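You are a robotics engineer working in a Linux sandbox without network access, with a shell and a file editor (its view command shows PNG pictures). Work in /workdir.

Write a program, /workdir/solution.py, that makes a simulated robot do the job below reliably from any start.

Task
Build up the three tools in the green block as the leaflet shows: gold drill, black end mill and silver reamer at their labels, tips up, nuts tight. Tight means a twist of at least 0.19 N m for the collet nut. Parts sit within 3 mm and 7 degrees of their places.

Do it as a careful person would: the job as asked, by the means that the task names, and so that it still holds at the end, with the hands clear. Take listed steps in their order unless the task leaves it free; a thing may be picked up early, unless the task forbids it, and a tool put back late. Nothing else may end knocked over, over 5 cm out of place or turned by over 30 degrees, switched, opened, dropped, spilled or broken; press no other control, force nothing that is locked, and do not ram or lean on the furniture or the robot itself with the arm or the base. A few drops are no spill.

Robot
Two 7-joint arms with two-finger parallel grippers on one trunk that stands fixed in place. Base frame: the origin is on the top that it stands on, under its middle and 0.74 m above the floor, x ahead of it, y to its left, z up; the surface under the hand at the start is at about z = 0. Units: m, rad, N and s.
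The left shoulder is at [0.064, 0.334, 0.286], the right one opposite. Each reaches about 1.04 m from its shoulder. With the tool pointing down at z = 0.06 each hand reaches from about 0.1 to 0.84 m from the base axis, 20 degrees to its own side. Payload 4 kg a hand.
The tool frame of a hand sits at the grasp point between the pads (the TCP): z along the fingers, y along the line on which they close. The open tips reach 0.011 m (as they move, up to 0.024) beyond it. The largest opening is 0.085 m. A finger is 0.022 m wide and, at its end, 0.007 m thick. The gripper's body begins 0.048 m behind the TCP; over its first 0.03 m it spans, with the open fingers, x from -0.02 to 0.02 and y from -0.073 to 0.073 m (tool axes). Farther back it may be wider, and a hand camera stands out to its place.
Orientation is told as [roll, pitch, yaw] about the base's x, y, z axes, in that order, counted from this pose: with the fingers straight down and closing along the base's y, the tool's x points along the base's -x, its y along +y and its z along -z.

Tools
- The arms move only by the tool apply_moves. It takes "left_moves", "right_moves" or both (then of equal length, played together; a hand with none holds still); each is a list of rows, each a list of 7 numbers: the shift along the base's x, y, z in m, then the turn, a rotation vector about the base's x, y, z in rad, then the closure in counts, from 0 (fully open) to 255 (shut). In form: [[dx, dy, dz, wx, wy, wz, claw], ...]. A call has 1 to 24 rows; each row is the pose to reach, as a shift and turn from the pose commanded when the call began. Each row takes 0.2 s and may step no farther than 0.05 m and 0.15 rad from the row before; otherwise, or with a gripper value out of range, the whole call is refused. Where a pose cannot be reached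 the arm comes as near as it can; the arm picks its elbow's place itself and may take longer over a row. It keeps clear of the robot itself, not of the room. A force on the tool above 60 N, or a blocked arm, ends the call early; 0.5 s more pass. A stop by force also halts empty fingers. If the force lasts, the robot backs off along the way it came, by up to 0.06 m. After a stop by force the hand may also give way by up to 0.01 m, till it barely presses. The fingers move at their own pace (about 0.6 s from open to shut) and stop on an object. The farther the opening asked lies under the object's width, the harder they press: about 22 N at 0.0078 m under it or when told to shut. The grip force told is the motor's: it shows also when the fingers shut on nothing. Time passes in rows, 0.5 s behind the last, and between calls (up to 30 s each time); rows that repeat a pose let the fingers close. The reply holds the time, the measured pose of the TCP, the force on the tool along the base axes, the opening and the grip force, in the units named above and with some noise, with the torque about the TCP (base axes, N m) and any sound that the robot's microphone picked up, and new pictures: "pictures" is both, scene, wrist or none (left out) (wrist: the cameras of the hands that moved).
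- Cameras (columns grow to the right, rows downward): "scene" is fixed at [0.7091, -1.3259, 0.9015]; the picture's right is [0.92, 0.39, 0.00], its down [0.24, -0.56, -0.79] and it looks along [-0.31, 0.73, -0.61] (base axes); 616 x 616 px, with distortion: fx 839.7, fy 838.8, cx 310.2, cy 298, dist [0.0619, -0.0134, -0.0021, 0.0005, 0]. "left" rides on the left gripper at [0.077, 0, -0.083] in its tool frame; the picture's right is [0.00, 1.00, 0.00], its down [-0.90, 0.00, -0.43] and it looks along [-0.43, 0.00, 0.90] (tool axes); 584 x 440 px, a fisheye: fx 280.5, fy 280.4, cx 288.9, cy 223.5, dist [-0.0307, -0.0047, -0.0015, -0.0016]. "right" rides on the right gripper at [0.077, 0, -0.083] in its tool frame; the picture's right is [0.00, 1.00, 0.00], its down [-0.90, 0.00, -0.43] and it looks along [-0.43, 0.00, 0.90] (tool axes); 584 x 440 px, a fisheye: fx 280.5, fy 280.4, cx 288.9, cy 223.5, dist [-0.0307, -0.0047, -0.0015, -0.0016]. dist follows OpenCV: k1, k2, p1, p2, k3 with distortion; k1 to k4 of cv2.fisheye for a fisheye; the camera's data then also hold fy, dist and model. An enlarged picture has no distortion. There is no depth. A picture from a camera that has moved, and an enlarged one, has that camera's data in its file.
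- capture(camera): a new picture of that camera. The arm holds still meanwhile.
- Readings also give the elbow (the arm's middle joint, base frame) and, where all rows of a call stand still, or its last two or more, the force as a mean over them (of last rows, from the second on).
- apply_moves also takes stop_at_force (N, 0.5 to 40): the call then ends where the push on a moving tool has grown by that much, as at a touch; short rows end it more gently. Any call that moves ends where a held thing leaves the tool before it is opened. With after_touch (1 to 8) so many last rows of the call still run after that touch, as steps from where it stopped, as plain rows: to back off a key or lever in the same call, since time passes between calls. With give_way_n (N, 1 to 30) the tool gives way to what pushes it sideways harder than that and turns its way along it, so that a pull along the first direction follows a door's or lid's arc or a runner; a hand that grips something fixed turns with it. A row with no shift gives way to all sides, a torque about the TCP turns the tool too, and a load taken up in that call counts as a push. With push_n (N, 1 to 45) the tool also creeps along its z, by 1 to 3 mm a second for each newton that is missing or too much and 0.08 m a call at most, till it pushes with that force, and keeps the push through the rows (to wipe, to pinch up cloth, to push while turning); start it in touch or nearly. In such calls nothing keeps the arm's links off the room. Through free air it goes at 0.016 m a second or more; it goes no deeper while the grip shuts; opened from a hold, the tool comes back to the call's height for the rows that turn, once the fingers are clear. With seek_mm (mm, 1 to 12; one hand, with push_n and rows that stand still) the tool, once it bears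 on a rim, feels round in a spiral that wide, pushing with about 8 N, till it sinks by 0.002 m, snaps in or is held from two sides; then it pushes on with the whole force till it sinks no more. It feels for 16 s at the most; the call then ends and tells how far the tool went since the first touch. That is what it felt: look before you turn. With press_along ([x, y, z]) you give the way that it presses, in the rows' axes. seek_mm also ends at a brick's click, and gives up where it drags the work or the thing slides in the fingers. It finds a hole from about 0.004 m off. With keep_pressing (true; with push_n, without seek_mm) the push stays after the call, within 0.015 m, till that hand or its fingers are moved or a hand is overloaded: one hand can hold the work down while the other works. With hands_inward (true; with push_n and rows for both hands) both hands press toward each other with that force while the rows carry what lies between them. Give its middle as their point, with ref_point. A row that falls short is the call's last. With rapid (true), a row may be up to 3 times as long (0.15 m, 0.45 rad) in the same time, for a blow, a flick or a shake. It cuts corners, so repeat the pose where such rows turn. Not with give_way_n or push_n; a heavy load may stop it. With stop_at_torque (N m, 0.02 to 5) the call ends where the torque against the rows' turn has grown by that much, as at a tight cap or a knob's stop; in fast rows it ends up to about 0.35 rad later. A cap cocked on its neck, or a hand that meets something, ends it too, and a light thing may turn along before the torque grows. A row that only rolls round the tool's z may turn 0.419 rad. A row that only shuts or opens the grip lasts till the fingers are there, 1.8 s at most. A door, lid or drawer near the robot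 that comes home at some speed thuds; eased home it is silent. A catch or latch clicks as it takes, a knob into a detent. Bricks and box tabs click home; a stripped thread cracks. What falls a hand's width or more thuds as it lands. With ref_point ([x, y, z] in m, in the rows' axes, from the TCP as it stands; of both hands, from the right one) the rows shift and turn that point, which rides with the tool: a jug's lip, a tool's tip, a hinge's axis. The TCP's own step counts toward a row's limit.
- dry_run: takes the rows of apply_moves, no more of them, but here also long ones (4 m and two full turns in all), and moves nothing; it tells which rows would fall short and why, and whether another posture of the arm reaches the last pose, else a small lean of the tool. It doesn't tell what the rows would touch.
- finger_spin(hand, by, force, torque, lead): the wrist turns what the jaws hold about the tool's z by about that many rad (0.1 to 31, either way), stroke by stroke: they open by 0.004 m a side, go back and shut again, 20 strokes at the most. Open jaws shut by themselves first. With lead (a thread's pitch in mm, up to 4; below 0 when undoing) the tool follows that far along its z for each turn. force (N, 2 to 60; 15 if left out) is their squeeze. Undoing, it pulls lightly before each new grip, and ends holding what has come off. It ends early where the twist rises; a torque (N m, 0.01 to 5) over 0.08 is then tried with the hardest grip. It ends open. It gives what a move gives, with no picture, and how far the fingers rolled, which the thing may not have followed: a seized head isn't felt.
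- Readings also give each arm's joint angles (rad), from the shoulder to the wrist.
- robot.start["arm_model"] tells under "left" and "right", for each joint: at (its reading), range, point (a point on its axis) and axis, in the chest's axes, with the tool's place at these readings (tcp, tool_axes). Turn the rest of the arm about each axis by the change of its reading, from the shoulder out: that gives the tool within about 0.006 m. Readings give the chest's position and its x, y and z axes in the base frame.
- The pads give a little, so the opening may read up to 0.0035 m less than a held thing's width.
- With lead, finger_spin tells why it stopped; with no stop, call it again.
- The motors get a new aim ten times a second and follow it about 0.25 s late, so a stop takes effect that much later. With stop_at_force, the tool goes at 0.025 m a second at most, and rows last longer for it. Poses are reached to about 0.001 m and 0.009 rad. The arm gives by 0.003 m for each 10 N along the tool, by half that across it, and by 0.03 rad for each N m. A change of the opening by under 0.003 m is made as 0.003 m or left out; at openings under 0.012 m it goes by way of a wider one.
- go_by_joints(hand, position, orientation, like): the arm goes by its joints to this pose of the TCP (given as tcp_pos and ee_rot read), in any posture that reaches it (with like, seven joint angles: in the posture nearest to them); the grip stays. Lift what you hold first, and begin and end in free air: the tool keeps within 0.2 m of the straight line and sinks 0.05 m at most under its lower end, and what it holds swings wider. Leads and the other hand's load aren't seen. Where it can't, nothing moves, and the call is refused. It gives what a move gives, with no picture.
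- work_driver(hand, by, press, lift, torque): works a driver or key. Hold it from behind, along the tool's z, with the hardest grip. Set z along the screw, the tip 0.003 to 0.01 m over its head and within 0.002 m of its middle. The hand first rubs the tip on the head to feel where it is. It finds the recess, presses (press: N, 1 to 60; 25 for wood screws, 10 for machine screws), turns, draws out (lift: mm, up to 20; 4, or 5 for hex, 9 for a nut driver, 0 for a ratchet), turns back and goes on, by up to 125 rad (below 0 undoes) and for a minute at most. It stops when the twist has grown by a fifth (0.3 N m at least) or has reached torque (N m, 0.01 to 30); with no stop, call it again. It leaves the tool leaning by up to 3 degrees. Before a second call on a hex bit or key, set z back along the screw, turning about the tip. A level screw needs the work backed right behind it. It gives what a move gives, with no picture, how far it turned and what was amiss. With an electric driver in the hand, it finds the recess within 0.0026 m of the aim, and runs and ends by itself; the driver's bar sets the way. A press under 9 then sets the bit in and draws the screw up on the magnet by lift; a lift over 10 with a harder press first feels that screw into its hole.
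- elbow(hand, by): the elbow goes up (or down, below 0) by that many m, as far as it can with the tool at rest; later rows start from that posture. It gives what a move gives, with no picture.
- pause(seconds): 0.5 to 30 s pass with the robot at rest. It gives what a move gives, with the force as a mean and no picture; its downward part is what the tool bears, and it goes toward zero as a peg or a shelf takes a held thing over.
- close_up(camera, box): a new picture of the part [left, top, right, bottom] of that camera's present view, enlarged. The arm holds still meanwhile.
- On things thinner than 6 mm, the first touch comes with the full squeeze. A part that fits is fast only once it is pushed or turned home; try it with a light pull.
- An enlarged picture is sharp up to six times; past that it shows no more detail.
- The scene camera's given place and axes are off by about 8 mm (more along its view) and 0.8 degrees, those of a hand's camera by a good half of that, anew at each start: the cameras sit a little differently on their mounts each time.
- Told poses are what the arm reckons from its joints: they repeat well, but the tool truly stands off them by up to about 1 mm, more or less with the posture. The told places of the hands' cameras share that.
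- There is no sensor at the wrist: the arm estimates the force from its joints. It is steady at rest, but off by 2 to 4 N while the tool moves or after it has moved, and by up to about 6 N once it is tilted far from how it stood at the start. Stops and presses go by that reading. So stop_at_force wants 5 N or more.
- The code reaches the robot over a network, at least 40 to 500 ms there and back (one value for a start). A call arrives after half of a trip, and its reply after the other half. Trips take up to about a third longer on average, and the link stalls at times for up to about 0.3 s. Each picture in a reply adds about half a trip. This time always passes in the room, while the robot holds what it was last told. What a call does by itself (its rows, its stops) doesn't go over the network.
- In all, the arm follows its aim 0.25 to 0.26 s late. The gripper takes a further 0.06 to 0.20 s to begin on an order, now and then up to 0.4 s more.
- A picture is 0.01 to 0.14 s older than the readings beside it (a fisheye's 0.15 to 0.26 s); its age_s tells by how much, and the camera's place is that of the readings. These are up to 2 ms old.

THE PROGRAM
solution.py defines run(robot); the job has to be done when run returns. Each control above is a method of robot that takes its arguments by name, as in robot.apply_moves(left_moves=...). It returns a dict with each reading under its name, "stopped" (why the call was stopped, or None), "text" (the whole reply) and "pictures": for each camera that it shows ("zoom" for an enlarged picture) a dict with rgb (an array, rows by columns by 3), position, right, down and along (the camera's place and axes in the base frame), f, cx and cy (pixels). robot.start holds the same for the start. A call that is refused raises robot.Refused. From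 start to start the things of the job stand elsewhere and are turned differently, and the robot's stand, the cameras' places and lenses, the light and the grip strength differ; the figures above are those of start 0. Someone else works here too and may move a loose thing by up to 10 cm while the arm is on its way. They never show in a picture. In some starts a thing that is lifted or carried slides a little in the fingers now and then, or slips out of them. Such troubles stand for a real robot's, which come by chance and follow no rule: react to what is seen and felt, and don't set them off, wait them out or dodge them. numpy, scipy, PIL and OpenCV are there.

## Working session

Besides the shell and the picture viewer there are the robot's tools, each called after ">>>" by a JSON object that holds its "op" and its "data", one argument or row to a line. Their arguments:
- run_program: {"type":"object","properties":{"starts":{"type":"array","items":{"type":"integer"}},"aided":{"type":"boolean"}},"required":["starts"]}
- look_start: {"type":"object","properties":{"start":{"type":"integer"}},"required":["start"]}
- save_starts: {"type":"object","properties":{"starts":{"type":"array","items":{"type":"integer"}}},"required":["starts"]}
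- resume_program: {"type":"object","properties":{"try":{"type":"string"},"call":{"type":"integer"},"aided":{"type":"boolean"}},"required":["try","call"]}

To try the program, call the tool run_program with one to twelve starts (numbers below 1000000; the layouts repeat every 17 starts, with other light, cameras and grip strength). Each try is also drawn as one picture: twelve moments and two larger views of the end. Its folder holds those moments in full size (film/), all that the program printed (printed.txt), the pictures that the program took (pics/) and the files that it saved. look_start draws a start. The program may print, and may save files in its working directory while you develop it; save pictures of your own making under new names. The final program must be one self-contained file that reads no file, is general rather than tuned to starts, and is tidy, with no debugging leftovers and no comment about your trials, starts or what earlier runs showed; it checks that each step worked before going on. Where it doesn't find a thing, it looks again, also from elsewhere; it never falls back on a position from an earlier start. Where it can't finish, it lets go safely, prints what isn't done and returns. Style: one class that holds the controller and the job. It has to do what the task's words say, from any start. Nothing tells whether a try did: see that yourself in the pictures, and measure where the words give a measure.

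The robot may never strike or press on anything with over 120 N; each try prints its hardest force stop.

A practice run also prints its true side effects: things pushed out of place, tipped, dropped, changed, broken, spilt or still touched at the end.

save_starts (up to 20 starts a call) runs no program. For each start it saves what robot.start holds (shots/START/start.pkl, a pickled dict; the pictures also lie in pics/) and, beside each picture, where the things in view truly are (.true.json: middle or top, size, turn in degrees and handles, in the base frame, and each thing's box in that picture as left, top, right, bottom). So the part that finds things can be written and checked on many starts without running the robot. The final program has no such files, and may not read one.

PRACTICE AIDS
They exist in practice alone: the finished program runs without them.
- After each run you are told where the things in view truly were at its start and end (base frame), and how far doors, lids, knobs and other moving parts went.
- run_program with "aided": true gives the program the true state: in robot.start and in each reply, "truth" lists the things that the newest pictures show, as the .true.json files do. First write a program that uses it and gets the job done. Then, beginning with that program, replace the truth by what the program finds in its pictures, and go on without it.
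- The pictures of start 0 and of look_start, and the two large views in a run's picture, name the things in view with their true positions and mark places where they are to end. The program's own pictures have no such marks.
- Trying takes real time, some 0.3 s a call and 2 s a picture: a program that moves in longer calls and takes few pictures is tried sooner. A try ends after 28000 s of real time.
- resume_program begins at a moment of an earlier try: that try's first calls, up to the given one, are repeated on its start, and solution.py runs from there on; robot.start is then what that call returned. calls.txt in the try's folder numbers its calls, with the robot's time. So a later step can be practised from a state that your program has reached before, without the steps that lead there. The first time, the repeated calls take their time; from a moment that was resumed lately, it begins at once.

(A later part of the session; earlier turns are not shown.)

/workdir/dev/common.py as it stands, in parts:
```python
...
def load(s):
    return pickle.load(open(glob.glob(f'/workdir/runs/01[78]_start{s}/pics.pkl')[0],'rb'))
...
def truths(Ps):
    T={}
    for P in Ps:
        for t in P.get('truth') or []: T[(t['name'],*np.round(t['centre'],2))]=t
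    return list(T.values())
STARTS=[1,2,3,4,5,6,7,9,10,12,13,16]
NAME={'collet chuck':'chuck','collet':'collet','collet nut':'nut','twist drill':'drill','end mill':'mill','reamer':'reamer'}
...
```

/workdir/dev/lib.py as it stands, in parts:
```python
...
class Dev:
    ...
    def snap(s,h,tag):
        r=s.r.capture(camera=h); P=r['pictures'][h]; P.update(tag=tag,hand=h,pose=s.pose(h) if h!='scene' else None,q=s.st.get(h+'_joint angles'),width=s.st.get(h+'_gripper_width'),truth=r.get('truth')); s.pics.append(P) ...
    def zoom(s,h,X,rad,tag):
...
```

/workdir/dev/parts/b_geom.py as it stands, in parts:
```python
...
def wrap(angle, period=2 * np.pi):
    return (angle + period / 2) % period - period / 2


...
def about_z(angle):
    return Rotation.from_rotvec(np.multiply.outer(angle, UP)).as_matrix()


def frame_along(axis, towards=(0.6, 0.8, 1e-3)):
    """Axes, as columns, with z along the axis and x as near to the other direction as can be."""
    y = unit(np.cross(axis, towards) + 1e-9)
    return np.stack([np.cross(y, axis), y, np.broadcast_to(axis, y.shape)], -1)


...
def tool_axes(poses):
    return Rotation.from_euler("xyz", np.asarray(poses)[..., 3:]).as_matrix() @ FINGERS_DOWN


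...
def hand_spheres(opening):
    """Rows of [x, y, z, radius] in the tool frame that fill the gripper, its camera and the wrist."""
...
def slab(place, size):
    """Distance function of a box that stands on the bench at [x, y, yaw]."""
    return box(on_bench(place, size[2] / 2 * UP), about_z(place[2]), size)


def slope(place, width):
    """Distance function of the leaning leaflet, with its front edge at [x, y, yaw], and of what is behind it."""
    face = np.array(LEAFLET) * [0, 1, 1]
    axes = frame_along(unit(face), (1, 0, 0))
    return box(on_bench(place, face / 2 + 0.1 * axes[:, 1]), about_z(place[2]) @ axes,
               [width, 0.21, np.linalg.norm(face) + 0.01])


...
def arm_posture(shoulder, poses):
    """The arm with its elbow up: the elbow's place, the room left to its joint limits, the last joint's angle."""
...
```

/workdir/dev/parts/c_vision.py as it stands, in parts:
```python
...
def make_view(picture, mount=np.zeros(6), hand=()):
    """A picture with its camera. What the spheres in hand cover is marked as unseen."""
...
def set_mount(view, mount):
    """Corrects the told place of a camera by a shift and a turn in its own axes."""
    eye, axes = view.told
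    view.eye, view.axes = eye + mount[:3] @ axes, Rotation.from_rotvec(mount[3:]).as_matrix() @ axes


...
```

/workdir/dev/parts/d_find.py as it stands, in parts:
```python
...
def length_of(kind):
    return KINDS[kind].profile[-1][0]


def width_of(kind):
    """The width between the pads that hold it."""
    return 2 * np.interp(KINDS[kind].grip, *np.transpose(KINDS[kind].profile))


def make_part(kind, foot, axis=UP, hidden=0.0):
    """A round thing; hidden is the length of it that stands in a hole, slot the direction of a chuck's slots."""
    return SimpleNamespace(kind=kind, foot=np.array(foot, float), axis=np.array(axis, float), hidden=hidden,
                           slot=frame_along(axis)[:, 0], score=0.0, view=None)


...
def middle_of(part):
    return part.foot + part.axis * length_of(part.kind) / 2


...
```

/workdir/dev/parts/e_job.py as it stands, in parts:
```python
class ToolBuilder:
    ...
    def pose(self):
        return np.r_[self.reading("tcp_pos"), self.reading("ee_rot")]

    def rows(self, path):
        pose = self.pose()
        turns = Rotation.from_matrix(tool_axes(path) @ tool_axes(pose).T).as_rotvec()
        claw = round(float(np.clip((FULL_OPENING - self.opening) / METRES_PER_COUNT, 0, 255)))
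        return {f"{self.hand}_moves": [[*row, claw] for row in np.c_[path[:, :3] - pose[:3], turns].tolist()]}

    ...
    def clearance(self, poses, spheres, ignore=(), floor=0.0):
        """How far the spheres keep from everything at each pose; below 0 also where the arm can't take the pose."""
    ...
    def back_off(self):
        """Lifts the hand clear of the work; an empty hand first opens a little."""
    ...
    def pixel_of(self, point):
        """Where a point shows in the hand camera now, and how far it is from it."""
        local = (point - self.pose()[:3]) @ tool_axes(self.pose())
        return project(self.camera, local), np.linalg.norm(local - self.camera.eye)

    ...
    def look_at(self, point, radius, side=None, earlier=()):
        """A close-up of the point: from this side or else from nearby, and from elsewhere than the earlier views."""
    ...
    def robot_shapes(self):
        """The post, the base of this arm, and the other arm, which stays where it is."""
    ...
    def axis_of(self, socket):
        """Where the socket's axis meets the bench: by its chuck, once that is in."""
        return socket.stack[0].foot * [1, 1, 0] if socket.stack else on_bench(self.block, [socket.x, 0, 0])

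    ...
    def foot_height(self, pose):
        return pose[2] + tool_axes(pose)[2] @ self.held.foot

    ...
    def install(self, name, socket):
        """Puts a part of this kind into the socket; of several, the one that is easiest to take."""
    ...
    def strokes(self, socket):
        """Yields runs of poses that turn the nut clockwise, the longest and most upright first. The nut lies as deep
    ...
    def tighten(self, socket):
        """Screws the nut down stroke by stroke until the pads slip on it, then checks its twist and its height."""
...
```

```bash
cd /workdir && sed -n 330,660p dev/parts/e_job.py; cat show.sh mont.py; cat dev/t_motion.py | head -120
```

```text
                return

    def take_stock(self):
        """Finds the fixtures and all parts that are not yet in the block, each time from somewhat other places."""
        self.loose = []
        for shift in ((0, 0), (0.06, -0.06), (-0.06, 0.05)):
            wide, close = self.survey(shift)
            if not self.mount.any():
                rough = find_block(wide, 0.55)
                self.block, self.mount = calibrate(wide + close, self.block if rough is None else rough, self.mount)
                set_mount(self.camera, self.mount)
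            self.map_fixtures(wide)
            if not self.sockets[0].cutter:
                self.block, self.mount = calibrate(wide + close + self.read_labels(), self.block, self.mount)
            del close
            for lead in self.leads(wide):
                self.inspect(*lead)
                if not self.missing():
                    self.name_cutters()
                    self.stock_known = True
                    return
        raise RuntimeError("can't find: " + ", ".join(self.missing()))

    def name_cutters(self):
        cutters = [part for part in self.loose if part.kind in LABELS]
        kinds = [socket.cutter for socket in self.sockets if len(socket.stack) < 3
                 and not (socket.unseated and socket.unseated.kind in LABELS)]
        if cutters:
            scores = np.array([[colour_of(cutter)[kind] for kind in kinds] for cutter in cutters])
            for cutter, column in zip(cutters, best_pairing(scores)):
                cutter.kind = kinds[column]

    # ------------------------------------------------------------ taking and placing

    def axis_of(self, socket):
        """Where the socket's axis meets the bench: by its chuck, once that is in."""
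        return socket.stack[0].foot * [1, 1, 0] if socket.stack else on_bench(self.block, [socket.x, 0, 0])

    def placings(self, held, socket, headings):
        """For each heading: the pose in which to let go of the held part, the pose above that to come by,
        and the clearance between the two."""
        kind, width = KINDS[held.kind], width_of(held.kind)
        lean = [np.arctan2(held.axis[1], -held.axis[2]), np.arcsin(held.axis[0])]
        seated = poses_holding(held.foot, self.axis_of(socket) + kind.seat * UP,
                               np.c_[np.tile(lean, (len(headings), 1)), headings])
        spheres = np.unique(np.vstack([hand_spheres(width), hand_spheres(width + PLAY)]), axis=0)
        drop = max(kind.rim + 0.001 - lowest(spheres, seated[0]), 0)
        top = max([TRAVEL_HEIGHT] + [part.foot[2] + length_of(part.kind) for part in socket.stack])
        rise = top + 0.012 - kind.seat
        gaps = self.clearance_above(raised(seated, drop), rise - drop, spheres, [*socket.stack, socket.unseated])
        return raised(seated, drop), raised(seated, rise), gaps - (drop > 0.018)

    def grasps(self, part, socket):
        """Yields (cost, pose of the grasp, pose above it), the best first, that also let the part be placed.
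        The pads lie along the part; the hand may lean over it and come from any side."""
        kind, opening = KINDS[part.kind], width_of(part.kind) + PLAY
        sides = np.radians(np.arange(0, 360, 10))
        depth, lean, side = grid(kind.depths, np.radians(np.arange(-60, 61, 10)), sides).T
        frame = frame_along(part.axis, UP if part.axis[2] < 0.9 else part.slot)
        angles = Rotation.from_matrix(frame @ Rotation.from_euler("yz", np.c_[lean, side]).as_matrix()).as_euler("xyz")
        points = np.outer(tip_reach(width_of(part.kind)) - depth, UP)
        poses = poses_holding(points, grip_of(part), angles)
        _, room, twist = arm_posture(self.shoulder, poses)
        slant = np.arccos(np.clip(-tool_axes(poses)[:, 2, 2], -1, 1))
        costs = np.maximum(np.abs(lean), slant) + 30 * (kind.depths[0] - depth) - 5 * np.minimum(room, 0.04)
        costs += 0.02 * np.abs(twist - arm_posture(self.shoulder, self.pose())[2])
        order = np.flatnonzero((room > 0) & (slant < 1.2))
        order, spheres, places = order[np.argsort(costs[order])], hand_spheres(opening), {}
        slot = round(np.arctan2(*(part.slot @ frame)[1::-1]) / sides[1])
        top = max(TRAVEL_HEIGHT, spheres_of(part)[:, 2].max() + 0.012)
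        for first in range(0, len(order), 110):
            batch, found = order[first:first + 110], []
            lift = np.maximum(top - lowest(spheres, poses[batch]), self.carrying_height(part) - grip_of(part)[2])
            gaps = self.clearance_above(poses[batch], lift, spheres, [part])
            for index, gap in zip(batch[gaps > 0.0015], gaps[gaps > 0.0015]):
                key = depth[index], lean[index]
                if key not in places:
                    axis = np.array([np.sin(lean[index]), 0, -np.cos(lean[index])])
                    held = make_part(part.kind, points[index] - kind.grip * axis, axis)
                    places[key] = self.placings(held, socket, self.block[2] + sides)[2] > 0.004
                aligned = places[key][(index - slot) % 18::18].any() or part.kind != "chuck"
                if places[key].any():
                    above = raised(poses[index], top - lowest(spheres, poses[index]))
                    found.append((costs[index] - 25 * min(gap, 0.012) + 0.5 * (not aligned), poses[index], above))
            yield from sorted(found, key=lambda grasp: grasp[0])

    def carrying_height(self, part):
        """How high the grip must be for the part to clear the bench's things, even if it swings."""
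        return TRAVEL_HEIGHT + 0.012 + KINDS[part.kind].grip

    def take(self, part, socket):
        """Comes over the part, makes sure of where it is now, grips it and lifts it."""
        self.opening = width_of(part.kind) + PLAY
        for _ in range(3):
            grasp = next((grasp for _, grasp, above in islice(self.grasps(part, socket), 0, 18, 3)
                          if self.travel(above, [grasp])), None)
            if grasp is None:
                raise RuntimeError(f"the {part.kind} is out of reach")
            view = self.close_up(middle_of(part), 0.035 + length_of(part.kind) / 3)
            turns = [0.06 * UP] * bool(part.axis[2] < 0.9)
            seen = settle(refine(part, [view], 0.003 * np.eye(3)[:2], turns, (0.006, 0.003)), [view])
            if seen.score < 0.22:
                self.stock_known, socket.unseated = False, None
                raise RuntimeError(f"the {part.kind} is no longer where it was")
            shift, turn = grip_of(seen) - grip_of(part), np.linalg.norm(seen.axis - part.axis)
            if part.kind == "chuck":
                unmoved = part.view and np.linalg.norm(shift) < 0.004
                seen.slot = find_slots(seen, [view] + [part.view] * bool(unmoved))
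            vars(part).update(vars(seen), view=None)
            if np.linalg.norm(shift) < 0.004 and turn < 0.1:
                break
        grasp = grasp + np.r_[shift, 0, 0, 0]
        self.move(self.line_to(raised(grasp, self.pose()[2] - grasp[2])))
        if self.follow(self.line_to(grasp, 0.006), stop_at_force=9):
            raise RuntimeError(f"the fingers touched something on their way to the {part.kind}")
        self.grip(0)
        if abs(self.reading("gripper_width") - width_of(part.kind)) > 0.004:
            self.grip(width_of(part.kind) + PLAY)
            raise RuntimeError(f"the fingers did not get hold of the {part.kind}")
        pose, axes = self.pose(), tool_axes(self.pose())
        self.held, self.taken_from = moved(part, axes.T, -pose[:3] @ axes), pose
        self.held.foot[1], self.held.hidden = 0.0, 0.0
        self.held.axis = unit(self.held.axis * [1, 0, 1])
        self.loose, socket.unseated = [other for other in self.loose if other is not part], None
        self.move(self.line_to(raised(pose, max(self.carrying_height(part) - grip_of(part)[2], 0.04)), 0.015))

    def come_over(self, socket):
        """Brings the held part upright over the socket, a chuck with its slots over the keys if the arm can do that.
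        Returns the pose in which to let go and the pose above it."""
        pose = self.pose()
        upright = tool_axes(self.placings(self.held, socket, [0.0])[0][0])
        slot = upright @ self.held.slot
        turns = np.radians(np.arange(0, 360, 10))
        headings = self.block[2] - np.arctan2(slot[1], slot[0]) + turns
        poses, aboves, gaps = self.placings(self.held, socket, headings)
        _, room, twists = arm_posture(self.shoulder, poses)
        costs = 0.1 * np.abs(twists - arm_posture(self.shoulder, pose)[2]) - 25 * np.minimum(gaps, 0.02)
        costs -= 10 * np.minimum(room, 0.04)
        if self.held.kind == "chuck":
            askew = np.abs(wrap(turns, np.pi))
            costs += 2 * (askew > 0.01) + askew
        for index in islice((index for index in np.argsort(costs) if gaps[index] > 0.002), 6):
            if self.travel(aboves[index], [poses[index]]):
                return poses[index], aboves[index]
        raise RuntimeError(f"the {self.held.kind} can't be brought to its place")

    def place(self, socket):
        """Measures the held part over the socket, lowers it in, lets go and looks at how it sits."""
        name, kind = self.held.kind, KINDS[self.held.kind]
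        for _ in range(4):
            release, above = self.come_over(socket)
            pose, axes = self.pose(), tool_axes(self.pose())
            thought = moved(self.held, axes, pose[:3])
            view = self.close_up(thought.foot + (0.04 if name == "chuck" else 0) * UP, 0.075)
            seen = fit_in_hand(thought, view, axes)
            self.held = moved(seen, axes.T, -pose[:3] @ axes)
            if np.linalg.norm(seen.axis - thought.axis) < 0.06 and np.linalg.norm(seen.foot - thought.foot) < 0.008:
                break
        if socket.stack:
            socket.stack[0] = settle(socket.stack[0], [view])
        (release,), (above,), _ = self.placings(self.held, socket, release[5:])
        self.move(self.line_to(above))
        self.lower(raised(release, -0.002 * (self.foot_height(release) < kind.seat + 0.0005)))
        if self.pose()[2] > release[2] + 0.003 and name != "chuck":
            self.follow(np.tile(self.pose(), (2, 1)), push_n=8, seek_mm=4, press_along=[0, 0, -1])
        if self.foot_height(self.pose()) > max(kind.rim - 0.004, kind.seat + 0.008):
            raise RuntimeError(f"the {name} does not go in")
        self.held = None
        self.grip(width_of(name) + PLAY)
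        self.move(self.line_to(above, 0.015))
        self.check_seat(name, socket)

    def foot_height(self, pose):
        return pose[2] + tool_axes(pose)[2] @ self.held.foot

    def sighting(self, name, socket, heights):
        """The part on the socket's axis, with its foot at one of these heights, that a close-up shows best."""
        view = self.close_up(self.axis_of(socket) + (KINDS[name].seat + 0.6 * length_of(name)) * UP, 0.06)
        if socket.stack:
            socket.stack[0] = settle(socket.stack[0], [view])
        base = self.axis_of(socket)
        shifts = [0.0007 * unit(np.cross(UP, view.eye - base)), 0.0005 * UP]
        fits = [refine(make_part(name, base + z * UP, hidden=round(max(KINDS[name].rim - z, 0), 3)), [view], shifts,
                       blurs=(0.002,), weight=0.01) for z in heights]
        part = max(fits, key=lambda fit: fit.score)
        part.view = view
        return part

    def check_seat(self, name, socket):
        kind = KINDS[name]
        part = self.sighting(name, socket, kind.seat + np.arange(0, max(kind.rim - kind.seat, 0.012), 0.002))
        if part.score < 0.2:
            self.stock_known = False
            raise RuntimeError(f"the {name} does not show in its place")
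        if part.foot[2] > kind.seat + 0.003:
            part.slot = find_slots(part, [part.view]) if name == "chuck" else part.slot
            socket.unseated = part
            raise RuntimeError(f"the {name} sits too high")
        part.foot[2], part.view = kind.seat, None
        socket.stack.append(part)

    def install(self, name, socket):
        """Puts a part of this kind into the socket; of several, the one that is easiest to take."""
        if not self.held:
            if not self.stock_known:
                self.take_stock()
            parts = [socket.unseated] if socket.unseated else [part for part in self.loose if part.kind == name]
            self.take(min(parts, key=lambda part: next(self.grasps(part, socket), [np.inf])[0]), socket)
        self.place(socket)

    # ------------------------------------------------------------ tightening

    def strokes(self, socket):
        """Yields runs of poses that turn the nut clockwise, the longest and most upright first. The nut lies as deep
        between the pads as the cutter's tip allows, since they squeeze harder there."""
        cutter = socket.stack[2]
        middle = KINDS["nut"].seat - THREAD_LENGTH + length_of("nut") / 2
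        tip = cutter.foot[2] + length_of(cutter.kind) - middle
        spheres, headings = hand_spheres(width_of("nut") + PLAY), -0.13 * np.arange(70)
        found = []
        for lean in np.radians([0, 10, -10, 20, -20, 30, -30]):
            point = max(tip * np.cos(lean) + 0.005 * abs(np.sin(lean)) + 0.0025 - PALM_DEPTH, 0.003) * UP
            poses = poses_holding(point, self.axis_of(socket) + middle * UP, grid([0], [lean], headings))
            gaps = self.clearance_above(poses, 0.08, spheres, socket.stack)
            gaps = np.minimum(gaps, arm_posture(self.shoulder, poses)[1])
            for count in (21, 16, 11, 7):
                least = np.lib.stride_tricks.sliding_window_view(gaps, count).min(1)
                if least.max() > 0.002:
                    found.append((abs(lean) - 0.02 * count, poses[least.argmax():][:count]))
        return [stroke for _, stroke in sorted(found, key=lambda item: item[0])]

    def twist(self):
        return self.reading("torque")[2]

    def strain(self, poses, **options):
        """Turns on in short moves; returns the mean reading of the twist over them."""
        readings = []
        for pose in poses:
            self.follow(np.array([pose]), **options)
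            readings.append(self.twist())
        return np.mean(readings)

    def tighten(self, socket):
        """Screws the nut down stroke by stroke until the pads slip on it, then checks its twist and its height."""
        width = width_of("nut")
        self.opening = width + PLAY
        stroke = next((stroke for stroke in self.strokes(socket)[:6]
                       if self.travel(raised(stroke[0], 0.085), stroke[::4])), None)
        if stroke is None:
            raise RuntimeError("the hand can't get round the nut")
        stroke = raised(stroke, np.linspace(0.001, 0, len(stroke)))
        quick = stroke if stroke[0, 4] else stroke[::-3][::-1]
        if self.follow(self.line_to(quick[0], 0.006), stop_at_force=9):
            raise RuntimeError("the fingers touched something on their way to the nut")
        idle, turns, firm = [], 0.0, 0
        while firm < 2 and turns < THREAD_LENGTH / THREAD_PITCH + 1.5:
            self.grip(0)
            if abs(self.reading("gripper_width") - width) > 0.004:
                raise RuntimeError("the fingers did not get hold of the nut")
            self.follow(quick[1:])
            turns += (quick[0, 5] - quick[-1, 5]) / (2 * np.pi)
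            loaded = self.twist()
            self.grip(width + PLAY)
            self.follow(quick[-2::-1])
            idle.append(self.twist())
            firm = (firm + 1) * (loaded - np.mean(idle) > 0.12)
        self.grip(0)
        steps = np.linspace(quick[0], stroke[3], 9)[1:]
        twist = self.strain(steps) - np.mean(idle)
        self.grip(width + PLAY)
        self.move(self.line_to(raised(self.pose(), 0.06), 0.015))
        nut = self.sighting("nut", socket, KINDS["nut"].seat + np.arange(-0.008, 0.005, 0.002))
        if twist < TIGHT or nut.foot[2] > KINDS["nut"].seat - THREAD_LENGTH / 2:
            raise RuntimeError("the nut is not tight yet")
        socket.tight = True

    # ------------------------------------------------------------ the job

    def persist(self, step, *arguments):
        for attempts_left in reversed(range(8)):
            try:
                return step(*arguments)
            except (RuntimeError, self.robot.Refused) as trouble:
                if not attempts_left:
                    raise
                print(f"Once more: {trouble}.")
                self.back_off()

    def build(self):
        self.choose_hand()
        self.persist(self.take_stock)
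        for step in ("chuck", "collet", "cutter", "nut"):
            for socket in self.sockets:
                self.persist(self.install, socket.cutter if step == "cutter" else step, socket)
                if step == "nut":
                    self.persist(self.tighten, socket)

    def leave(self):
        """Sets down what is still held, where it was taken, and takes the hand clear."""
        if self.held and self.travel(raised(self.taken_from, self.carrying_height(self.held))):
            self.lower(self.taken_from)
            self.held = None
        self.back_off()
        self.follow(self.line_to(raised(self.pose(), 0.05)))

    def run(self):
        try:
            self.build()
            print("The three tools are built and their nuts are tight.")
        except (RuntimeError, self.robot.Refused) as trouble:
            print(f"Stopped: {trouble}.")
            for socket in self.sockets:
                left = ["chuck", "collet", "cutter", "nut", "tightening"][len(socket.stack) + socket.tight:]
                print(f"Not done for the {socket.cutter or 'tool'}: {', '.join(left) or 'nothing'}.")
        if self.hand:
            self.leave()


def run(robot):
    ToolBuilder(robot).run()
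#!/bin/bash
d=$(ls -dt /workdir/runs/* | head -1); echo $d; cut -c1-900 $d/printed.txt | sed -e 's/|joint angles: \[[^]]*\]//; s/|right joints allow[^|]*//; s/gripper_//g; s/|ee_rot[^|]*//'
import sys
from PIL import Image
def mont(files,out,cols=3,size=None):
    ims=[Image.open(f).convert('RGB') if isinstance(f,str) else Image.fromarray(f) for f in files]
    if size: ims=[i.resize((size,int(i.height*size/i.width)),Image.LANCZOS) for i in ims]
    w=max(i.width for i in ims);h=max(i.height for i in ims)
    rows=(len(ims)+cols-1)//cols
    m=Image.new('RGB',(w*cols,h*rows))
    for k,i in enumerate(ims): m.paste(i,(k%cols*w,k//cols*h))
    m.save(out)
if __name__=='__main__':
    mont(sys.argv[4:],sys.argv[1],int(sys.argv[2]),int(sys.argv[3]) or None)
import sys,pickle,time; sys.path.insert(0,'/workdir/dev')
exec(open('/workdir/dev/parts/a_head.py').read()+open('/workdir/dev/parts/b_geom.py').read())
def make_view(P):
    U,_,V=np.linalg.svd(np.array([P['right'],P['down'],P['along']]))
    return SimpleNamespace(rgb=P['rgb'],eye=np.array(P['position']),axes=U@V,f=P['f'],centre=np.array([P['cx'],P['cy']]),fisheye=P['dist'] if P.get('model')=='fisheye' else None)
def project(v,X):
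    x=(X-v.eye)@v.axes.T
    if v.fisheye is None: k=1/np.maximum(x[...,2],1e-3)
    else:
        r=np.hypot(x[...,0],x[...,1])+1e-9; t=np.arctan2(r,x[...,2]); k=np.where(t<1.2,t*np.polyval([*v.fisheye[::-1],1],t*t),9)/r
    return (x[...,:2]*k[...,None]*v.f+v.centre).astype(np.float32)
class M:
    def __init__(s,robot):
        s.robot=robot; s.state=dict(robot.start); s.claw=0; s.pics=[]; s.t0=time.time()
        g=grid(np.arange(-.2,.9,.005),np.arange(-.8,.8,.005),[0.055]).reshape(220,320,3); o=[]
        for n,P in robot.start['pictures'].items():
            a=P['rgb'].astype(np.float32); G=(a[...,1]-np.maximum(a[...,0],a[...,2]))/(a[...,1]+10)
            u=project(make_view(P),g); o.append(cv2.remap((G>0.15).astype(np.float32),u,None,cv2.INTER_LINEAR)); s.pics.append(dict(P,tag='start',hand=n,truth=robot.start.get('truth')))
        m=cv2.morphologyEx((np.max(o,0)>.5).astype(np.uint8),cv2.MORPH_CLOSE,np.ones((3,3))); m=cv2.morphologyEx(m,cv2.MORPH_OPEN,np.ones((2,2)))
        n,lab,st,_=cv2.connectedComponentsWithStats(m); pts=g[lab==1+st[1:,4].argmax()][:,:2]
        c=pts.mean(0); d=np.linalg.eigh(np.cov(pts.T))[1][:,1]
        s.hand='left' if c[1]>0 else 'right'; s.shoulder=np.array([0.06,np.sign(c[1])*0.33,0.286])
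        if np.array([-d[1],d[0]])@(c-s.shoulder[:2])<0: d=-d
        s.o=np.r_[c,0]; s.yaw=np.arctan2(d[1],d[0]); s.B=about_z(s.yaw); print('block',c.round(3),np.degrees(s.yaw).round(1))
        other='left' if s.hand=='right' else 'right'; p=np.array(s.state[other+'_tcp_pos']); e=np.array(s.state[other+'_elbow'])
        lean=Rotation.from_euler('x',-0.55).as_matrix()
        s.obst=[lambda X:X[...,2]-0.15, box(s.o+s.B@([0,0.16,0]+lean@[0,0.1,0.15]),s.B@lean,[1.2,.2,.34]),cylinder(p-[0,0,.02],p+[0,0,.36],.11),cylinder(p+[0,0,.31],e,.08),
                cylinder([0,0,0],[-0.15,0,.8],.05),cylinder(s.shoulder*[1,1,0],s.shoulder+[0,0,.05],.06)]
    def call(s,n,**k):
        r=getattr(s.robot,n)(**k); s.state.update(r); s.reply=r; return r
    @property
    def pose(s): return np.r_[s.state[s.hand+'_tcp_pos'],s.state[s.hand+'_ee_rot']]
    def clearance(s,poses):
        sp=hand_spheres(0.085); X=poses[:,None,:3]+sp[:,:3]@tool_axes(poses).transpose(0,2,1)
        c=np.min([(d(X)-sp[:,3]).min(1) for d in s.obst],0)
        e,room,tw=arm_posture(s.shoulder,poses); up=(e-s.shoulder)[:,None]; t=np.clip(((X-s.shoulder)*up).sum(-1)/UPPER_ARM**2,0,1)
        c=np.minimum(c,(np.linalg.norm(X-s.shoulder-t[...,None]*up,axis=-1)-sp[:,3]-0.058).min(1))
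        return np.minimum(c,room),tw
    def leg(s,a,b):
        def polar(p): d=p[:2]-s.shoulder[:2]; return np.r_[np.hypot(*d),np.arctan2(d[1],d[0]),p[2:]]
        A,B=polar(a),polar(b); n=int(np.ceil(max(np.linalg.norm([B[0]-A[0],max(A[0],B[0])*(B[1]-A[1]),B[2]-A[2]])/0.04,np.linalg.norm(B[3:]-A[3:])/0.13,1)))
        P=A+np.arange(1,n+1)[:,None]/n*(B-A); return np.c_[s.shoulder[0]+P[:,0]*np.cos(P[:,1]),s.shoulder[1]+P[:,0]*np.sin(P[:,1]),P[:,2:]]
    def rows(s,path):
        p=s.pose; rv=Rotation.from_matrix(tool_axes(path)@tool_axes(p).T).as_rotvec()
        return [[*map(float,a),*map(float,b),s.claw] for a,b in zip(path[:,:3]-p[:3],rv)]
    def follow(s,path,**k):
        while len(path):
            turn=np.abs(path[:24,5]-path[0,5]); n=int((turn<2.8).sum())
            r=s.call('apply_moves',**{s.hand+'_moves':s.rows(path[:n])},**k); path=path[n:]
            if r['stopped'] or 'short' in r['text']: print('!!',[l for l in r['text'].split('\n') if 'short' in l or 'stop' in l]); return False
        return True
    def travel(s,goal):
        a=s.pose; best=None
        for k in(-1,0,1):
            b=goal.copy(); b[5]=a[5]+wrap(b[5]-a[5])+2*np.pi*k
            if abs(b[5]-a[5])>7: continue
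            for lift in(0,0.06,0.12):
                mid=raised((a+b)/2,lift); mid[3:5]*=(lift==0)
                path=s.leg(a,b) if not lift else np.vstack([s.leg(a,mid),s.leg(mid,b)])
                c,tw=s.clearance(np.vstack([a,path]))
                if c[1:].min()>=min(0,c[0]-0.003) and np.abs(np.diff(tw)).max()<1 and (best is None or len(path)<len(best)): best=path
        if best is None: print('no path'); return False
        for attempt in range(2):
            t=s.robot.dry_run(**{s.hand+'_moves':s.rows(best[::-1][::max(1,-(-len(best)//12))][::-1])})['text']
            if 'every row' in t: return s.follow(np.vstack([best,best[-1]]))
            print('dry:',t[:300]); s.call('elbow',hand=s.hand,by=0.2)
        return False
    def keep(s,P,tag,r): s.pics.append(dict(P,tag=tag,hand=s.hand,pose=s.pose,truth=r.get('truth'))); return make_view(P)
    def zoom(s,b,tag):
        r=s.robot.close_up(camera=s.hand,box=[int(x) for x in b]); return s.keep(r['pictures']['zoom'],tag,r)
    def survey(s):
        side=np.sign((s.o-s.shoulder)@s.B[:,0]); seen={}
        stations=[(0.42,0.02,70,0),(0.25,-0.12,50,1),(0.1,0.08,130,1),(0.02,-0.02,200,1),(-0.12,0.08,250,1),(-0.28,-0.06,290,0),(-0.33,0.1,220,0)]
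        for x,y,rho,blk in stations:
            eye=s.o+s.B@[side*x,y,0.35]; az=np.arctan2(*(eye-s.shoulder)[1::-1])
            G=grid(np.radians(np.arange(-60,61,15)),np.radians([-10,0,10,20,30]),[-.06,-.03,0,.03,.06],[-.06,-.03,0,.03,.06],[0,.04,.08])
            ang=np.c_[0*G[:,0],G[:,1],az+side*np.radians(rho)+G[:,0]]; P=poses_holding(CAMERA_PLACE,eye+G[:,2:],ang)
            cost=np.abs(G[:,0])+np.abs(G[:,1]-(0.2 if blk else 0.35))+8*np.linalg.norm(G[:,2:],axis=1)+100*(s.clearance(P)[0]<0.005); i=cost.argmin()
            ok=s.travel(P[i])
            if not ok: print('fail',x,y)
            r=s.robot.capture(camera=s.hand); v=s.keep(r['pictures'][s.hand],'wide',r)
            def near(X,rad,tag,lim):
                X=np.array(X); d=np.linalg.norm(X-v.eye); u=project(v,X[None])[0]; k=max(49,rad/d*280)
                if d>lim or u[1]>330 or np.linalg.norm(u-v.centre)>215 or u[1]<k*.6: return False
                lo=np.clip(u-k,0,[584-2*k,440-2*k]); s.zoom([*lo,*(lo+2*k)],tag); return True
            if blk:
                for k in(-1,0,1): near(s.o+s.B@[k*.095,0,.063],.04,'socket',.45)
            for t in r['truth']:
                key=(t['name'],*np.round(t['centre'],2))
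                if t['name'] in('collet','collet chuck') or (t['name'] in('reamer','twist drill','end mill') and key not in seen):
                    if seen.get(key,0)<2 and near(t['centre'],.07,t['name'],.43): seen[key]=seen.get(key,0)+1
        s.claw=255; s.follow(np.tile(s.pose,(5,1))); print('grip',s.state[s.hand+'_gripper_force'],'pics',len(s.pics),round(time.time()-s.t0))
def run(robot):
    m=M(robot)
    try: m.survey()
    finally: pickle.dump(m.pics,open('pics.pkl','wb'))
```

View /workdir/start0/pics/000_scene.png

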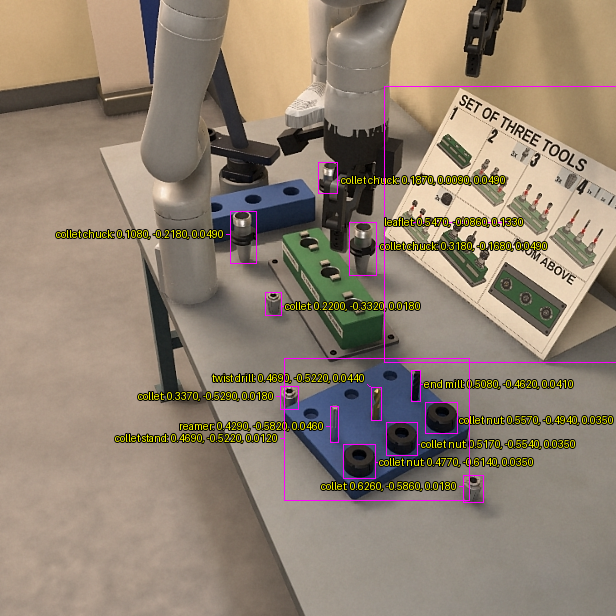

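```bash
cd /workdir && ls shots/4 shots/4/pics && python3 -c "
import json
for t in json.load(open('shots/4/pics/000_scene.true.json')) if isinstance(json.load(open('shots/4/pics/000_scene.true.json')),list) else json.load(open('shots/4/pics/000_scene.true.json'))['things']: print(t)
"; ls runs/018_start4; cat dev/lay.py
```

```text
shots/4:
pics
start.pkl

shots/4/pics:
000_left.json
000_left.png
000_left.true.json
000_right.json
000_right.png
000_right.true.json
000_scene.json
000_scene.png
000_scene.true.json
{'name': 'collet chuck', 'centre': [0.146, -0.354, 0.023], 'size': [0.043, 0.046, 0.098], 'yaw': -45.0, 'tilt': 90, 'foot_top_z': [-0.007, 0.053], 'box': [276, 383, 290, 409]}
{'name': 'collet', 'centre': [0.545, -0.407, 0.018], 'size': [0.025, 0.025, 0.035], 'yaw': -83.0, 'tilt': 0, 'foot_top_z': [0.0, 0.035], 'box': [291, 246, 299, 261]}
{'name': 'twist drill', 'centre': [0.414, -0.587, 0.044], 'size': [0.01, 0.01, 0.076], 'yaw': -49.0, 'tilt': 0, 'foot_top_z': [0.006, 0.082], 'box': [371, 274, 376, 294]}
{'name': 'collet chuck', 'centre': [0.187, -0.111, 0.049], 'size': [0.043, 0.046, 0.098], 'yaw': -152.0, 'tilt': 0, 'foot_top_z': [0.0, 0.098], 'box': [137, 345, 160, 383]}
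{'name': 'collet', 'centre': [0.174, -0.376, 0.018], 'size': [0.025, 0.025, 0.035], 'yaw': 162.0, 'tilt': 0, 'foot_top_z': [0.0, 0.035], 'box': [276, 371, 285, 387]}
{'name': 'end mill', 'centre': [0.468, -0.539, 0.041], 'size': [0.01, 0.01, 0.07], 'yaw': -49.0, 'tilt': 0, 'foot_top_z': [0.006, 0.076], 'box': [348, 258, 354, 277]}
{'name': 'collet chuck', 'centre': [0.366, -0.252, 0.049], 'size': [0.043, 0.046, 0.098], 'yaw': 147.0, 'tilt': 0, 'foot_top_z': [0.0, 0.098], 'box': [212, 281, 233, 318]}
{'name': 'collet', 'centre': [0.223, -0.446, 0.018], 'size': [0.025, 0.025, 0.035], 'yaw': -11.0, 'tilt': 0, 'foot_top_z': [0.0, 0.035], 'box': [305, 353, 318, 369]}
{'name': 'reamer', 'centre': [0.36, -0.635, 0.046], 'size': [0.01, 0.01, 0.08], 'yaw': -49.0, 'tilt': 0, 'foot_top_z': [0.006, 0.086], 'box': [393, 290, 401, 312]}
{'name': 'collet nut', 'centre': [0.398, -0.678, 0.035], 'size': [0.042, 0.042, 0.022], 'yaw': -49.0, 'tilt': 0, 'foot_top_z': [0.024, 0.046], 'box': [404, 285, 424, 304]}
{'name': 'collet nut', 'centre': [0.452, -0.63, 0.035], 'size': [0.042, 0.042, 0.022], 'yaw': -49.0, 'tilt': 0, 'foot_top_z': [0.024, 0.046], 'box': [381, 267, 401, 286]}
{'name': 'collet nut', 'centre': [0.506, -0.583, 0.035], 'size': [0.042, 0.042, 0.022], 'yaw': -49.0, 'tilt': 0, 'foot_top_z': [0.024, 0.046], 'box': [359, 251, 378, 269]}
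{'name': 'leaflet', 'centre': [0.399, -0.008, 0.133], 'size': [0.42, 0.193, 0.265], 'yaw': -37.0, 'tilt': 0, 'foot_top_z': [0.0, 0.265], 'box': [-7, 158, 209, 385]}
{'name': 'collet stand', 'centre': [0.414, -0.587, 0.012], 'size': [0.176, 0.204, 0.024], 'yaw': -49.0, 'tilt': 0, 'foot_top_z': [0.0, 0.024], 'box': [314, 257, 431, 343]}
calls.txt
film
film.png
pics
pics.pkl
printed.txt
solution.py
from common import *
import json
for s in range(17):
    T={}
    for f in glob.glob(f'/workdir/shots/{s}/pics/*.true.json')+glob.glob(f'/workdir/shots/{s+17}/pics/*.true.json'):
        for t in json.load(open(f))['things']: T[(t['name'],*np.round(t['centre'],2))]=t
    if s in STARTS:
        for t in truths(load(s)): T[(t['name'],*np.round(t['centre'],2))]=t
    print(s,{n:sum(t['name']==n for t in T.values()) for n in set(t['name'] for t in T.values())}.values(), [(t['name'],t['centre'],t['tilt'],t['yaw']) for t in T.values() if t['tilt']>5])
```

```bash
cd /workdir/dev && cat p4.py | head -40; python3 - <<'E'
import pickle,numpy as np
np.set_printoptions(precision=3,suppress=True)
print(pickle.load(open('cal.pkl','rb'))[4]); print(pickle.load(open('fix.pkl','rb'))[4])
E
python3 lay.py
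```

```text
from common import *
cal=pickle.load(open('cal.pkl','rb')); fix=pickle.load(open('fix.pkl','rb'))
NAME={'chuck':'collet chuck','collet':'collet','nut':'collet nut','drill':'twist drill','mill':'end mill','reamer':'reamer'}
res={}
for s in [int(a) for a in sys.argv[1:]] or STARTS:
    Ps=load(s); x=cal[s]; W=[view_of(P,x[3:]) for P in Ps if P['tag']=='wide']; T=truths(Ps); t0=time.time(); F=fix[s]
    def inside(G,p,sz,off=0): return (np.abs((G-[p[0],p[1],0])@about_z(p[2])-[0,off,0])[:,:2]<np.array(sz)/2).all(1)
    G=grid(np.arange(-.6,.65,.003),np.arange(-.32,.3,.003),[0])@about_z(x[2]).T+[x[0],x[1],0]
    G=G[~inside(G,F['leaflet'],[.44,.3],.15)&~inside(G,x,[.28,.085])&~inside(G,F['blue holder stand'],[.085,.24])]
    G[inside(G,x,[.29,.122]),2]=.008; st=inside(G,F['collet stand'],[.176,.204]); G[st,2]=.024
    busy=[cv2.GaussianBlur(np.clip(np.linalg.norm(edge_field(v,0.002),axis=-1)*2,0,1),(0,0),4) for v in W]
    e=np.maximum(agreement(W,busy,G+.018*UP),agreement(W,busy,G+.06*UP)); S=G[(e>.3)&~st]; line=f'{s} cells {len(S)}'
    print(line)
    for kind,tilt,h,spots,hid in[('chuck',0,.049,S,0),('collet',0,.0175,S,0),('nut',0,.011,G[st],0),('drill',0,.02,G[st],.018),('chuck',73,.0218,S[::2],0),('chuck',90,.023,S[::2],0),('collet',82,.0112,S[::2],0)]:
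        t1=time.time(); C=sorted(scan(kind,np.radians(tilt),h,spots,W,hid,6),key=lambda p:-p.score); o=[]
        for p in C:
            d=[(np.linalg.norm((middle_of(p)-t['centre'])[:2]),t) for t in T if t['name'] not in('leaflet','collet stand','blue holder stand')]; d,t=min(d,key=lambda a:a[0])
            ok=d<.005 and (t['name']==NAME[kind] or kind=='drill') and abs(t['tilt']-tilt)<5
            o.append(f"{p.score:.2f}"+(f"*{d*1e3:.0f}" if ok else '~' if d<.04 else ''))
        n=sum((t['name']==NAME[kind] or kind=='drill' and t['size'][0]<.011) and abs(t['tilt']-tilt)<5 for t in T)
        print(f'   {kind}{tilt} n={n}',*o,f'[{time.time()-t1:.1f}]',end=' |')
    print()
[ 0.261 -0.305 -0.785  0.006  0.    -0.001 -0.004  0.     0.004]
{'collet stand': array([ 0.412, -0.586, -0.848]), 'blue holder stand': array([ 0.036, -0.134, -0.783]), 'leaflet': array([ 0.342, -0.083, -0.641])}
0 dict_values([1, 3, 1, 1, 1, 3, 1, 3]) []
1 dict_values([1, 3, 1, 1, 1, 1, 3, 1, 3]) []
2 dict_values([1, 3, 1, 1, 1, 1, 3, 1, 3]) []
3 dict_values([1, 3, 1, 1, 1, 1, 3, 1, 3]) []
4 dict_values([1, 3, 1, 1, 1, 1, 3, 1, 3]) [('collet chuck', [0.146, -0.354, 0.023], 90, -45.0)]
5 dict_values([1, 3, 1, 1, 1, 1, 3, 1, 3]) [('collet', [0.32, -0.157, 0.011], 82, 175.0)]
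6 dict_values([1, 3, 1, 1, 1, 1, 3, 1, 3]) []
7 dict_values([1, 3, 1, 1, 1, 1, 3, 1, 3]) []
8 dict_values([1, 3, 1, 1, 1, 3, 1, 3]) []
9 dict_values([1, 3, 1, 1, 1, 1, 3, 1, 3]) [('collet chuck', [0.242, -0.063, 0.022], 73, 85.0), ('collet chuck', [0.404, -0.21, 0.022], 73, -23.0)]
10 dict_values([1, 3, 1, 1, 1, 1, 3, 1, 3]) [('collet chuck', [0.111, -0.181, 0.022], 73, -5.0)]
11 dict_values([1, 3, 1, 1, 1, 1, 3, 1, 3]) []
12 dict_values([1, 3, 1, 1, 1, 1, 3, 1, 3]) []
13 dict_values([1, 3, 1, 1, 1, 1, 3, 1, 3]) []
14 dict_values([1, 3, 1, 1, 1, 3, 1, 3]) []
15 dict_values([1, 3, 1, 1, 1, 3, 1, 4]) []
16 dict_values([1, 3, 1, 1, 1, 1, 3, 1, 3]) [('collet', [0.316, 0.232, 0.011], 82, 91.0)]
```

```bash
cd /workdir/dev && cat > mock.py <<'E'
"""kinematic mock: planner feasibility"""
from common import *
import json
cal=pickle.load(open('cal.pkl','rb')); fix=pickle.load(open('fix.pkl','rb'))
HEAD={(4,'chuck'):[-135],(5,'collet'):[40],(16,'collet'):[-44],(10,'chuck'):[-93]}
def head(s,t):
    if s==9: return -2 if t['yaw']==85 else 44
    return HEAD[s,NAME[t['name']]][0]
def true_parts(s):
    P=[]
    for t in truths(load(s)):
        if t['name'] not in NAME: continue
        k=NAME[t['name']]; tilt=np.radians(t['tilt']); ax=about_z(np.radians(head(s,t)))@[np.sin(tilt),0,np.cos(tilt)] if t['tilt']>5 else UP
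        c=np.array(t['centre'])
        c[2]=min(KINDS[k].rests,key=lambda r:abs(r[0]-tilt))[1]+(0.024 if c[2]>.03 and k!='chuck' else 0)
        p=make_part(k,c-ax*length_of(k)/2,ax,0.018 if k in LABELS else 0.)
        if t['tilt']<5: p.slot=about_z(np.radians(t['yaw']))[:,0]
        else: p.slot=frame_along(ax,UP)@about_z(np.random.default_rng(s).uniform(0,3))[:,0]
        p.score=1; P.append(p)
    return P
class Refused(Exception): pass
class Bot:
    Refused=Refused
    def __init__(b,s): b.start=pickle.load(open(f'/workdir/shots/{s}/start.pkl','rb')); b.t=0; b.n=0; b.log=[]
    def dry_run(b,**k): return {'text':'every row'}
    def elbow(b,**k): return {}
    def apply_moves(b,**k):
        J=b.J; rows=np.array(k[J.hand+'_moves']); p=J.pose(); assert 1<=len(rows)<=24
        st=np.diff(rows[:,:3],axis=0,prepend=[[0,0,0]]); R=Rotation.from_rotvec(np.vstack([[0,0,0],rows[:,3:6]])); dr=(R[1:]*R[:-1].inv())
        rv=dr.as_rotvec(); z=tool_axes(p)[:,2]; roll=np.linalg.norm(np.cross(rv,z),axis=1)<1e-3
        if np.linalg.norm(st,axis=1).max()>.05 or (dr.magnitude()>np.where(roll,.419,.15)).any(): raise Refused(f'step {np.linalg.norm(st,axis=1).max()} {dr.magnitude().max()}')
        A=R[-1].as_matrix()@tool_axes(p); e=Rotation.from_matrix(A@FINGERS_DOWN).as_euler('xyz')
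        b.t+=.2*len(rows)+.7+(np.linalg.norm(st,axis=1).sum()/.025 if 'stop_at_force' in k else 0); b.n+=1
        w=FULL_OPENING-rows[-1,6]*METRES_PER_COUNT
        if rows[-1,6]>250: w=J.mockw
        return {J.hand+'_tcp_pos':p[:3]+rows[-1,:3],J.hand+'_ee_rot':e,J.hand+'_gripper_width':w,'stopped':None,J.hand+'_torque':[0,0,0.3*(rows[-1,6]>250)]}
def refine(part,*a,**k): return copy(part)
def find_slots(c,v): return c.slot
def fit_in_hand(p,v,a): return p
class M(ToolBuilder):
    def close_up(J,point,r):
        px,d=J.pixel_of(point)
        if not(20<px[0]<564 and 20<px[1]<420): print('      out of view',px)
        return None
    def sighting(J,name,socket,h):
        p=make_part(name,J.axis_of(socket)+(KINDS[name].seat if len(socket.stack)<4 else .102)*UP); p.score=1; return p
    def take(J,part,socket):
        J.mockw=width_of(part.kind); t0=time.time(); super().take(part,socket); P=J.taken_from
        J.note=f'{part.kind} at {middle_of(part)[:2].round(2)} tilt {np.degrees(np.arccos(part.axis[2])):.0f} rp {np.degrees(P[3:5]).round()} lean {np.degrees(np.arcsin(J.held.axis[0])):.0f} gap {1e3*J.clearance(P[None],hand_spheres(J.mockw+PLAY))[0]:.1f}'
    def come_over(J,socket):
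        r=super().come_over(socket); sl=tool_axes(r[0])@J.held.slot
        J.note2=f" drop {1e3*(J.foot_height(r[0])-KINDS[J.held.kind].seat):.1f} room {arm_posture(J.shoulder,r[0])[1]:.3f}"+(f" slot {np.degrees(wrap(np.arctan2(sl[1],sl[0])-J.block[2],np.pi)):.0f}" if J.held.kind=='chuck' else '')
        return r
def setup(s,cls=M):
    b=Bot(s); J=cls(b); b.J=J; J.block=cal[s][:3]; J.hand='left' if J.block[1]>0 else 'right'; J.shoulder=SHOULDERS[J.hand]
    J.camera=make_view(b.start['pictures'][J.hand]); (eye,axes),pose=J.camera.told,J.pose(); J.camera.told=(eye-pose[:3])@tool_axes(pose),axes@tool_axes(pose); set_mount(J.camera,J.mount)
    F=fix[s]; leaflet=F['leaflet']; wall=np.r_[(leaflet+about_z(J.block[2])@[0,0.35,0])[:2],J.block[2]]
    J.tops=[(J.block,PLATE),(F['collet stand'],PARTS_STAND)]
    J.fixtures=J.robot_shapes()+[slab(p,z) for p,z in J.tops]+[slab(J.block,BLOCK),slab(J.block,(2*SOCKET_PITCH+.06,.016,BLOCK[2]+KEY_HEIGHT)),slab(F['blue holder stand'],CHUCK_STAND),slope(leaflet,LEAFLET[0]+.02),slab(wall,(3,.2,2))]
    J.loose=true_parts(s); J.stock_known=True
    for so in J.sockets: so.cutter=list(LABELS)[round(so.x/SOCKET_PITCH)+1]
    return J
if __name__=='__main__':
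  for s in [int(a) for a in sys.argv[1:]] or STARTS:
    J=setup(s); print('== start',s,J.hand); t0=time.time()
    for p in J.loose:
        try: J.look_at(middle_of(p),.06)
        except RuntimeError as e: print('  look',p.kind,p.foot,e)
    print('  looks: sim',round(J.robot.t),'cpu',round(time.time()-t0))
    for step in ("chuck","collet","cutter","nut"):
        for so in J.sockets:
            t0=time.time(); s0=J.robot.t; J.note=J.note2=''
            try:
                J.install(so.cutter if step=='cutter' else step,so)
                if step=='nut': st=J.strokes(so)[0]; J.note2+=f' stroke lean {np.degrees(st[0,4]):.0f} n {len(st)}'; J.tighten(so)
                print(f'  {so.x:+.2f}',J.note,J.note2,f'[sim {J.robot.t-s0:.0f} cpu {time.time()-t0:.1f}]')
            except (RuntimeError,Refused) as e:
                print(f'  {so.x:+.2f} FAIL',step,e,J.note,J.note2); k=so.cutter if step=='cutter' else step
                if len(so.stack)<=("chuck","collet","cutter","nut").index(step): so.stack.append(make_part(k,J.axis_of(so)+KINDS[k].seat*UP))
                J.held=None; J.back_off()
    print('  total sim',round(J.robot.t),'calls',J.robot.n,flush=True)
E
(timeout 550 python3 mock.py 1 2 3 4 5 6 > o1.txt 2>&1 & timeout 550 python3 mock.py 7 9 10 12 13 16 > o2.txt 2>&1; wait); cat o1.txt o2.txt
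```

```text
== start 1 right
  looks: sim 49 cpu 9
  +0.00 FAIL chuck the chuck is out of reach  
  -0.10 FAIL chuck the chuck is out of reach  
  +0.10 FAIL chuck the chuck is out of reach  
Traceback (most recent call last):
  File "/workdir/dev/mock.py", line 74, in <module>
    J.install(so.cutter if step=='cutter' else step,so)
    ~~~~~~~~~^^^^^^^^^^^^^^^^^^^^^^^^^^^^^^^^^^^^^^^^^^
  File "/workdir/dev/parts/e_job.py", line 537, in install
    self.take(min(parts, key=lambda part: next(self.grasps(part, socket), [np.inf])[0]), socket)
    ~~~~~~~~~^^^^^^^^^^^^^^^^^^^^^^^^^^^^^^^^^^^^^^^^^^^^^^^^^^^^^^^^^^^^^^^^^^^^^^^^^^^^^^^^^^^
  File "/workdir/dev/mock.py", line 48, in take
    J.mockw=width_of(part.kind); t0=time.time(); super().take(part,socket); P=J.taken_from
                                                 ~~~~~~~~~~~~^^^^^^^^^^^^^
  File "/workdir/dev/parts/e_job.py", line 430, in take
    seen = settle(refine(part, [view], 0.003 * np.eye(3)[:2], turns, (0.006, 0.003)), [view])
                  ~~~~~~^^^^^^^^^^^^^^^^^^^^^^^^^^^^^^^^^^^^^^^^^^^^^^^^^^^^^^^^^^^^
  File "/workdir/dev/parts/d_find.py", line 70, in refine
    offset = offset + maximise(lambda more: match(offset + more, blur), np.full(len(offset), 0.3 ** step),
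                      ~~~~~~~~^^^^^^^^^^^^^^^^^^^^^^^^^^^^^^^^^^^^^^^^^^^^^^^^^^^^^^^^^^^^^^^^^^^^^^^^^^^^
  File "/workdir/dev/parts/c_vision.py", line 159, in maximise
    best = drawn[np.argsort(-score(drawn))[:tries // 10]]
                             ~~~~~^^^^^^^
  File "/workdir/dev/parts/d_find.py", line 70, in <lambda>
    offset = offset + maximise(lambda more: match(offset + more, blur), np.full(len(offset), 0.3 ** step),
                                            ~~~~~^^^^^^^^^^^^^^^^^^^^^
  File "/workdir/dev/parts/d_find.py", line 65, in match
    scores = [outline_match(part.kind, *placed(offsets), view, blur, part.hidden) for view in views]
              ~~~~~~~~~~~~~^^^^^^^^^^^^^^^^^^^^^^^^^^^^^^^^^^^^^^^^^^^^^^^^^^^^^^
  File "/workdir/dev/parts/c_vision.py", line 145, in outline_match
    sight = unit(view.eye - feet - axes * length_of(kind) * 0.7)
                 ^^^^^^^^
AttributeError: 'NoneType' object has no attribute 'eye'
== start 7 left
  look collet [-0.103  0.163  0.   ] the camera can't be brought to look there
  looks: sim 38 cpu 18
  +0.00 FAIL chuck the chuck is out of reach  
  -0.10 FAIL chuck the chuck is out of reach  
  +0.10 FAIL chuck the chuck is out of reach  
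Traceback (most recent call last):
  File "/workdir/dev/mock.py", line 74, in <module>
    J.install(so.cutter if step=='cutter' else step,so)
    ~~~~~~~~~^^^^^^^^^^^^^^^^^^^^^^^^^^^^^^^^^^^^^^^^^^
  File "/workdir/dev/parts/e_job.py", line 537, in install
    self.take(min(parts, key=lambda part: next(self.grasps(part, socket), [np.inf])[0]), socket)
    ~~~~~~~~~^^^^^^^^^^^^^^^^^^^^^^^^^^^^^^^^^^^^^^^^^^^^^^^^^^^^^^^^^^^^^^^^^^^^^^^^^^^^^^^^^^^
  File "/workdir/dev/mock.py", line 48, in take
    J.mockw=width_of(part.kind); t0=time.time(); super().take(part,socket); P=J.taken_from
                                                 ~~~~~~~~~~~~^^^^^^^^^^^^^
  File "/workdir/dev/parts/e_job.py", line 430, in take
    seen = settle(refine(part, [view], 0.003 * np.eye(3)[:2], turns, (0.006, 0.003)), [view])
                  ~~~~~~^^^^^^^^^^^^^^^^^^^^^^^^^^^^^^^^^^^^^^^^^^^^^^^^^^^^^^^^^^^^
  File "/workdir/dev/parts/d_find.py", line 70, in refine
    offset = offset + maximise(lambda more: match(offset + more, blur), np.full(len(offset), 0.3 ** step),
                      ~~~~~~~~^^^^^^^^^^^^^^^^^^^^^^^^^^^^^^^^^^^^^^^^^^^^^^^^^^^^^^^^^^^^^^^^^^^^^^^^^^^^
  File "/workdir/dev/parts/c_vision.py", line 159, in maximise
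    best = drawn[np.argsort(-score(drawn))[:tries // 10]]
                             ~~~~~^^^^^^^
  File "/workdir/dev/parts/d_find.py", line 70, in <lambda>
    offset = offset + maximise(lambda more: match(offset + more, blur), np.full(len(offset), 0.3 ** step),
                                            ~~~~~^^^^^^^^^^^^^^^^^^^^^
  File "/workdir/dev/parts/d_find.py", line 65, in match
    scores = [outline_match(part.kind, *placed(offsets), view, blur, part.hidden) for view in views]
              ~~~~~~~~~~~~~^^^^^^^^^^^^^^^^^^^^^^^^^^^^^^^^^^^^^^^^^^^^^^^^^^^^^^
  File "/workdir/dev/parts/c_vision.py", line 145, in outline_match
    sight = unit(view.eye - feet - axes * length_of(kind) * 0.7)
                 ^^^^^^^^
AttributeError: 'NoneType' object has no attribute 'eye'
```

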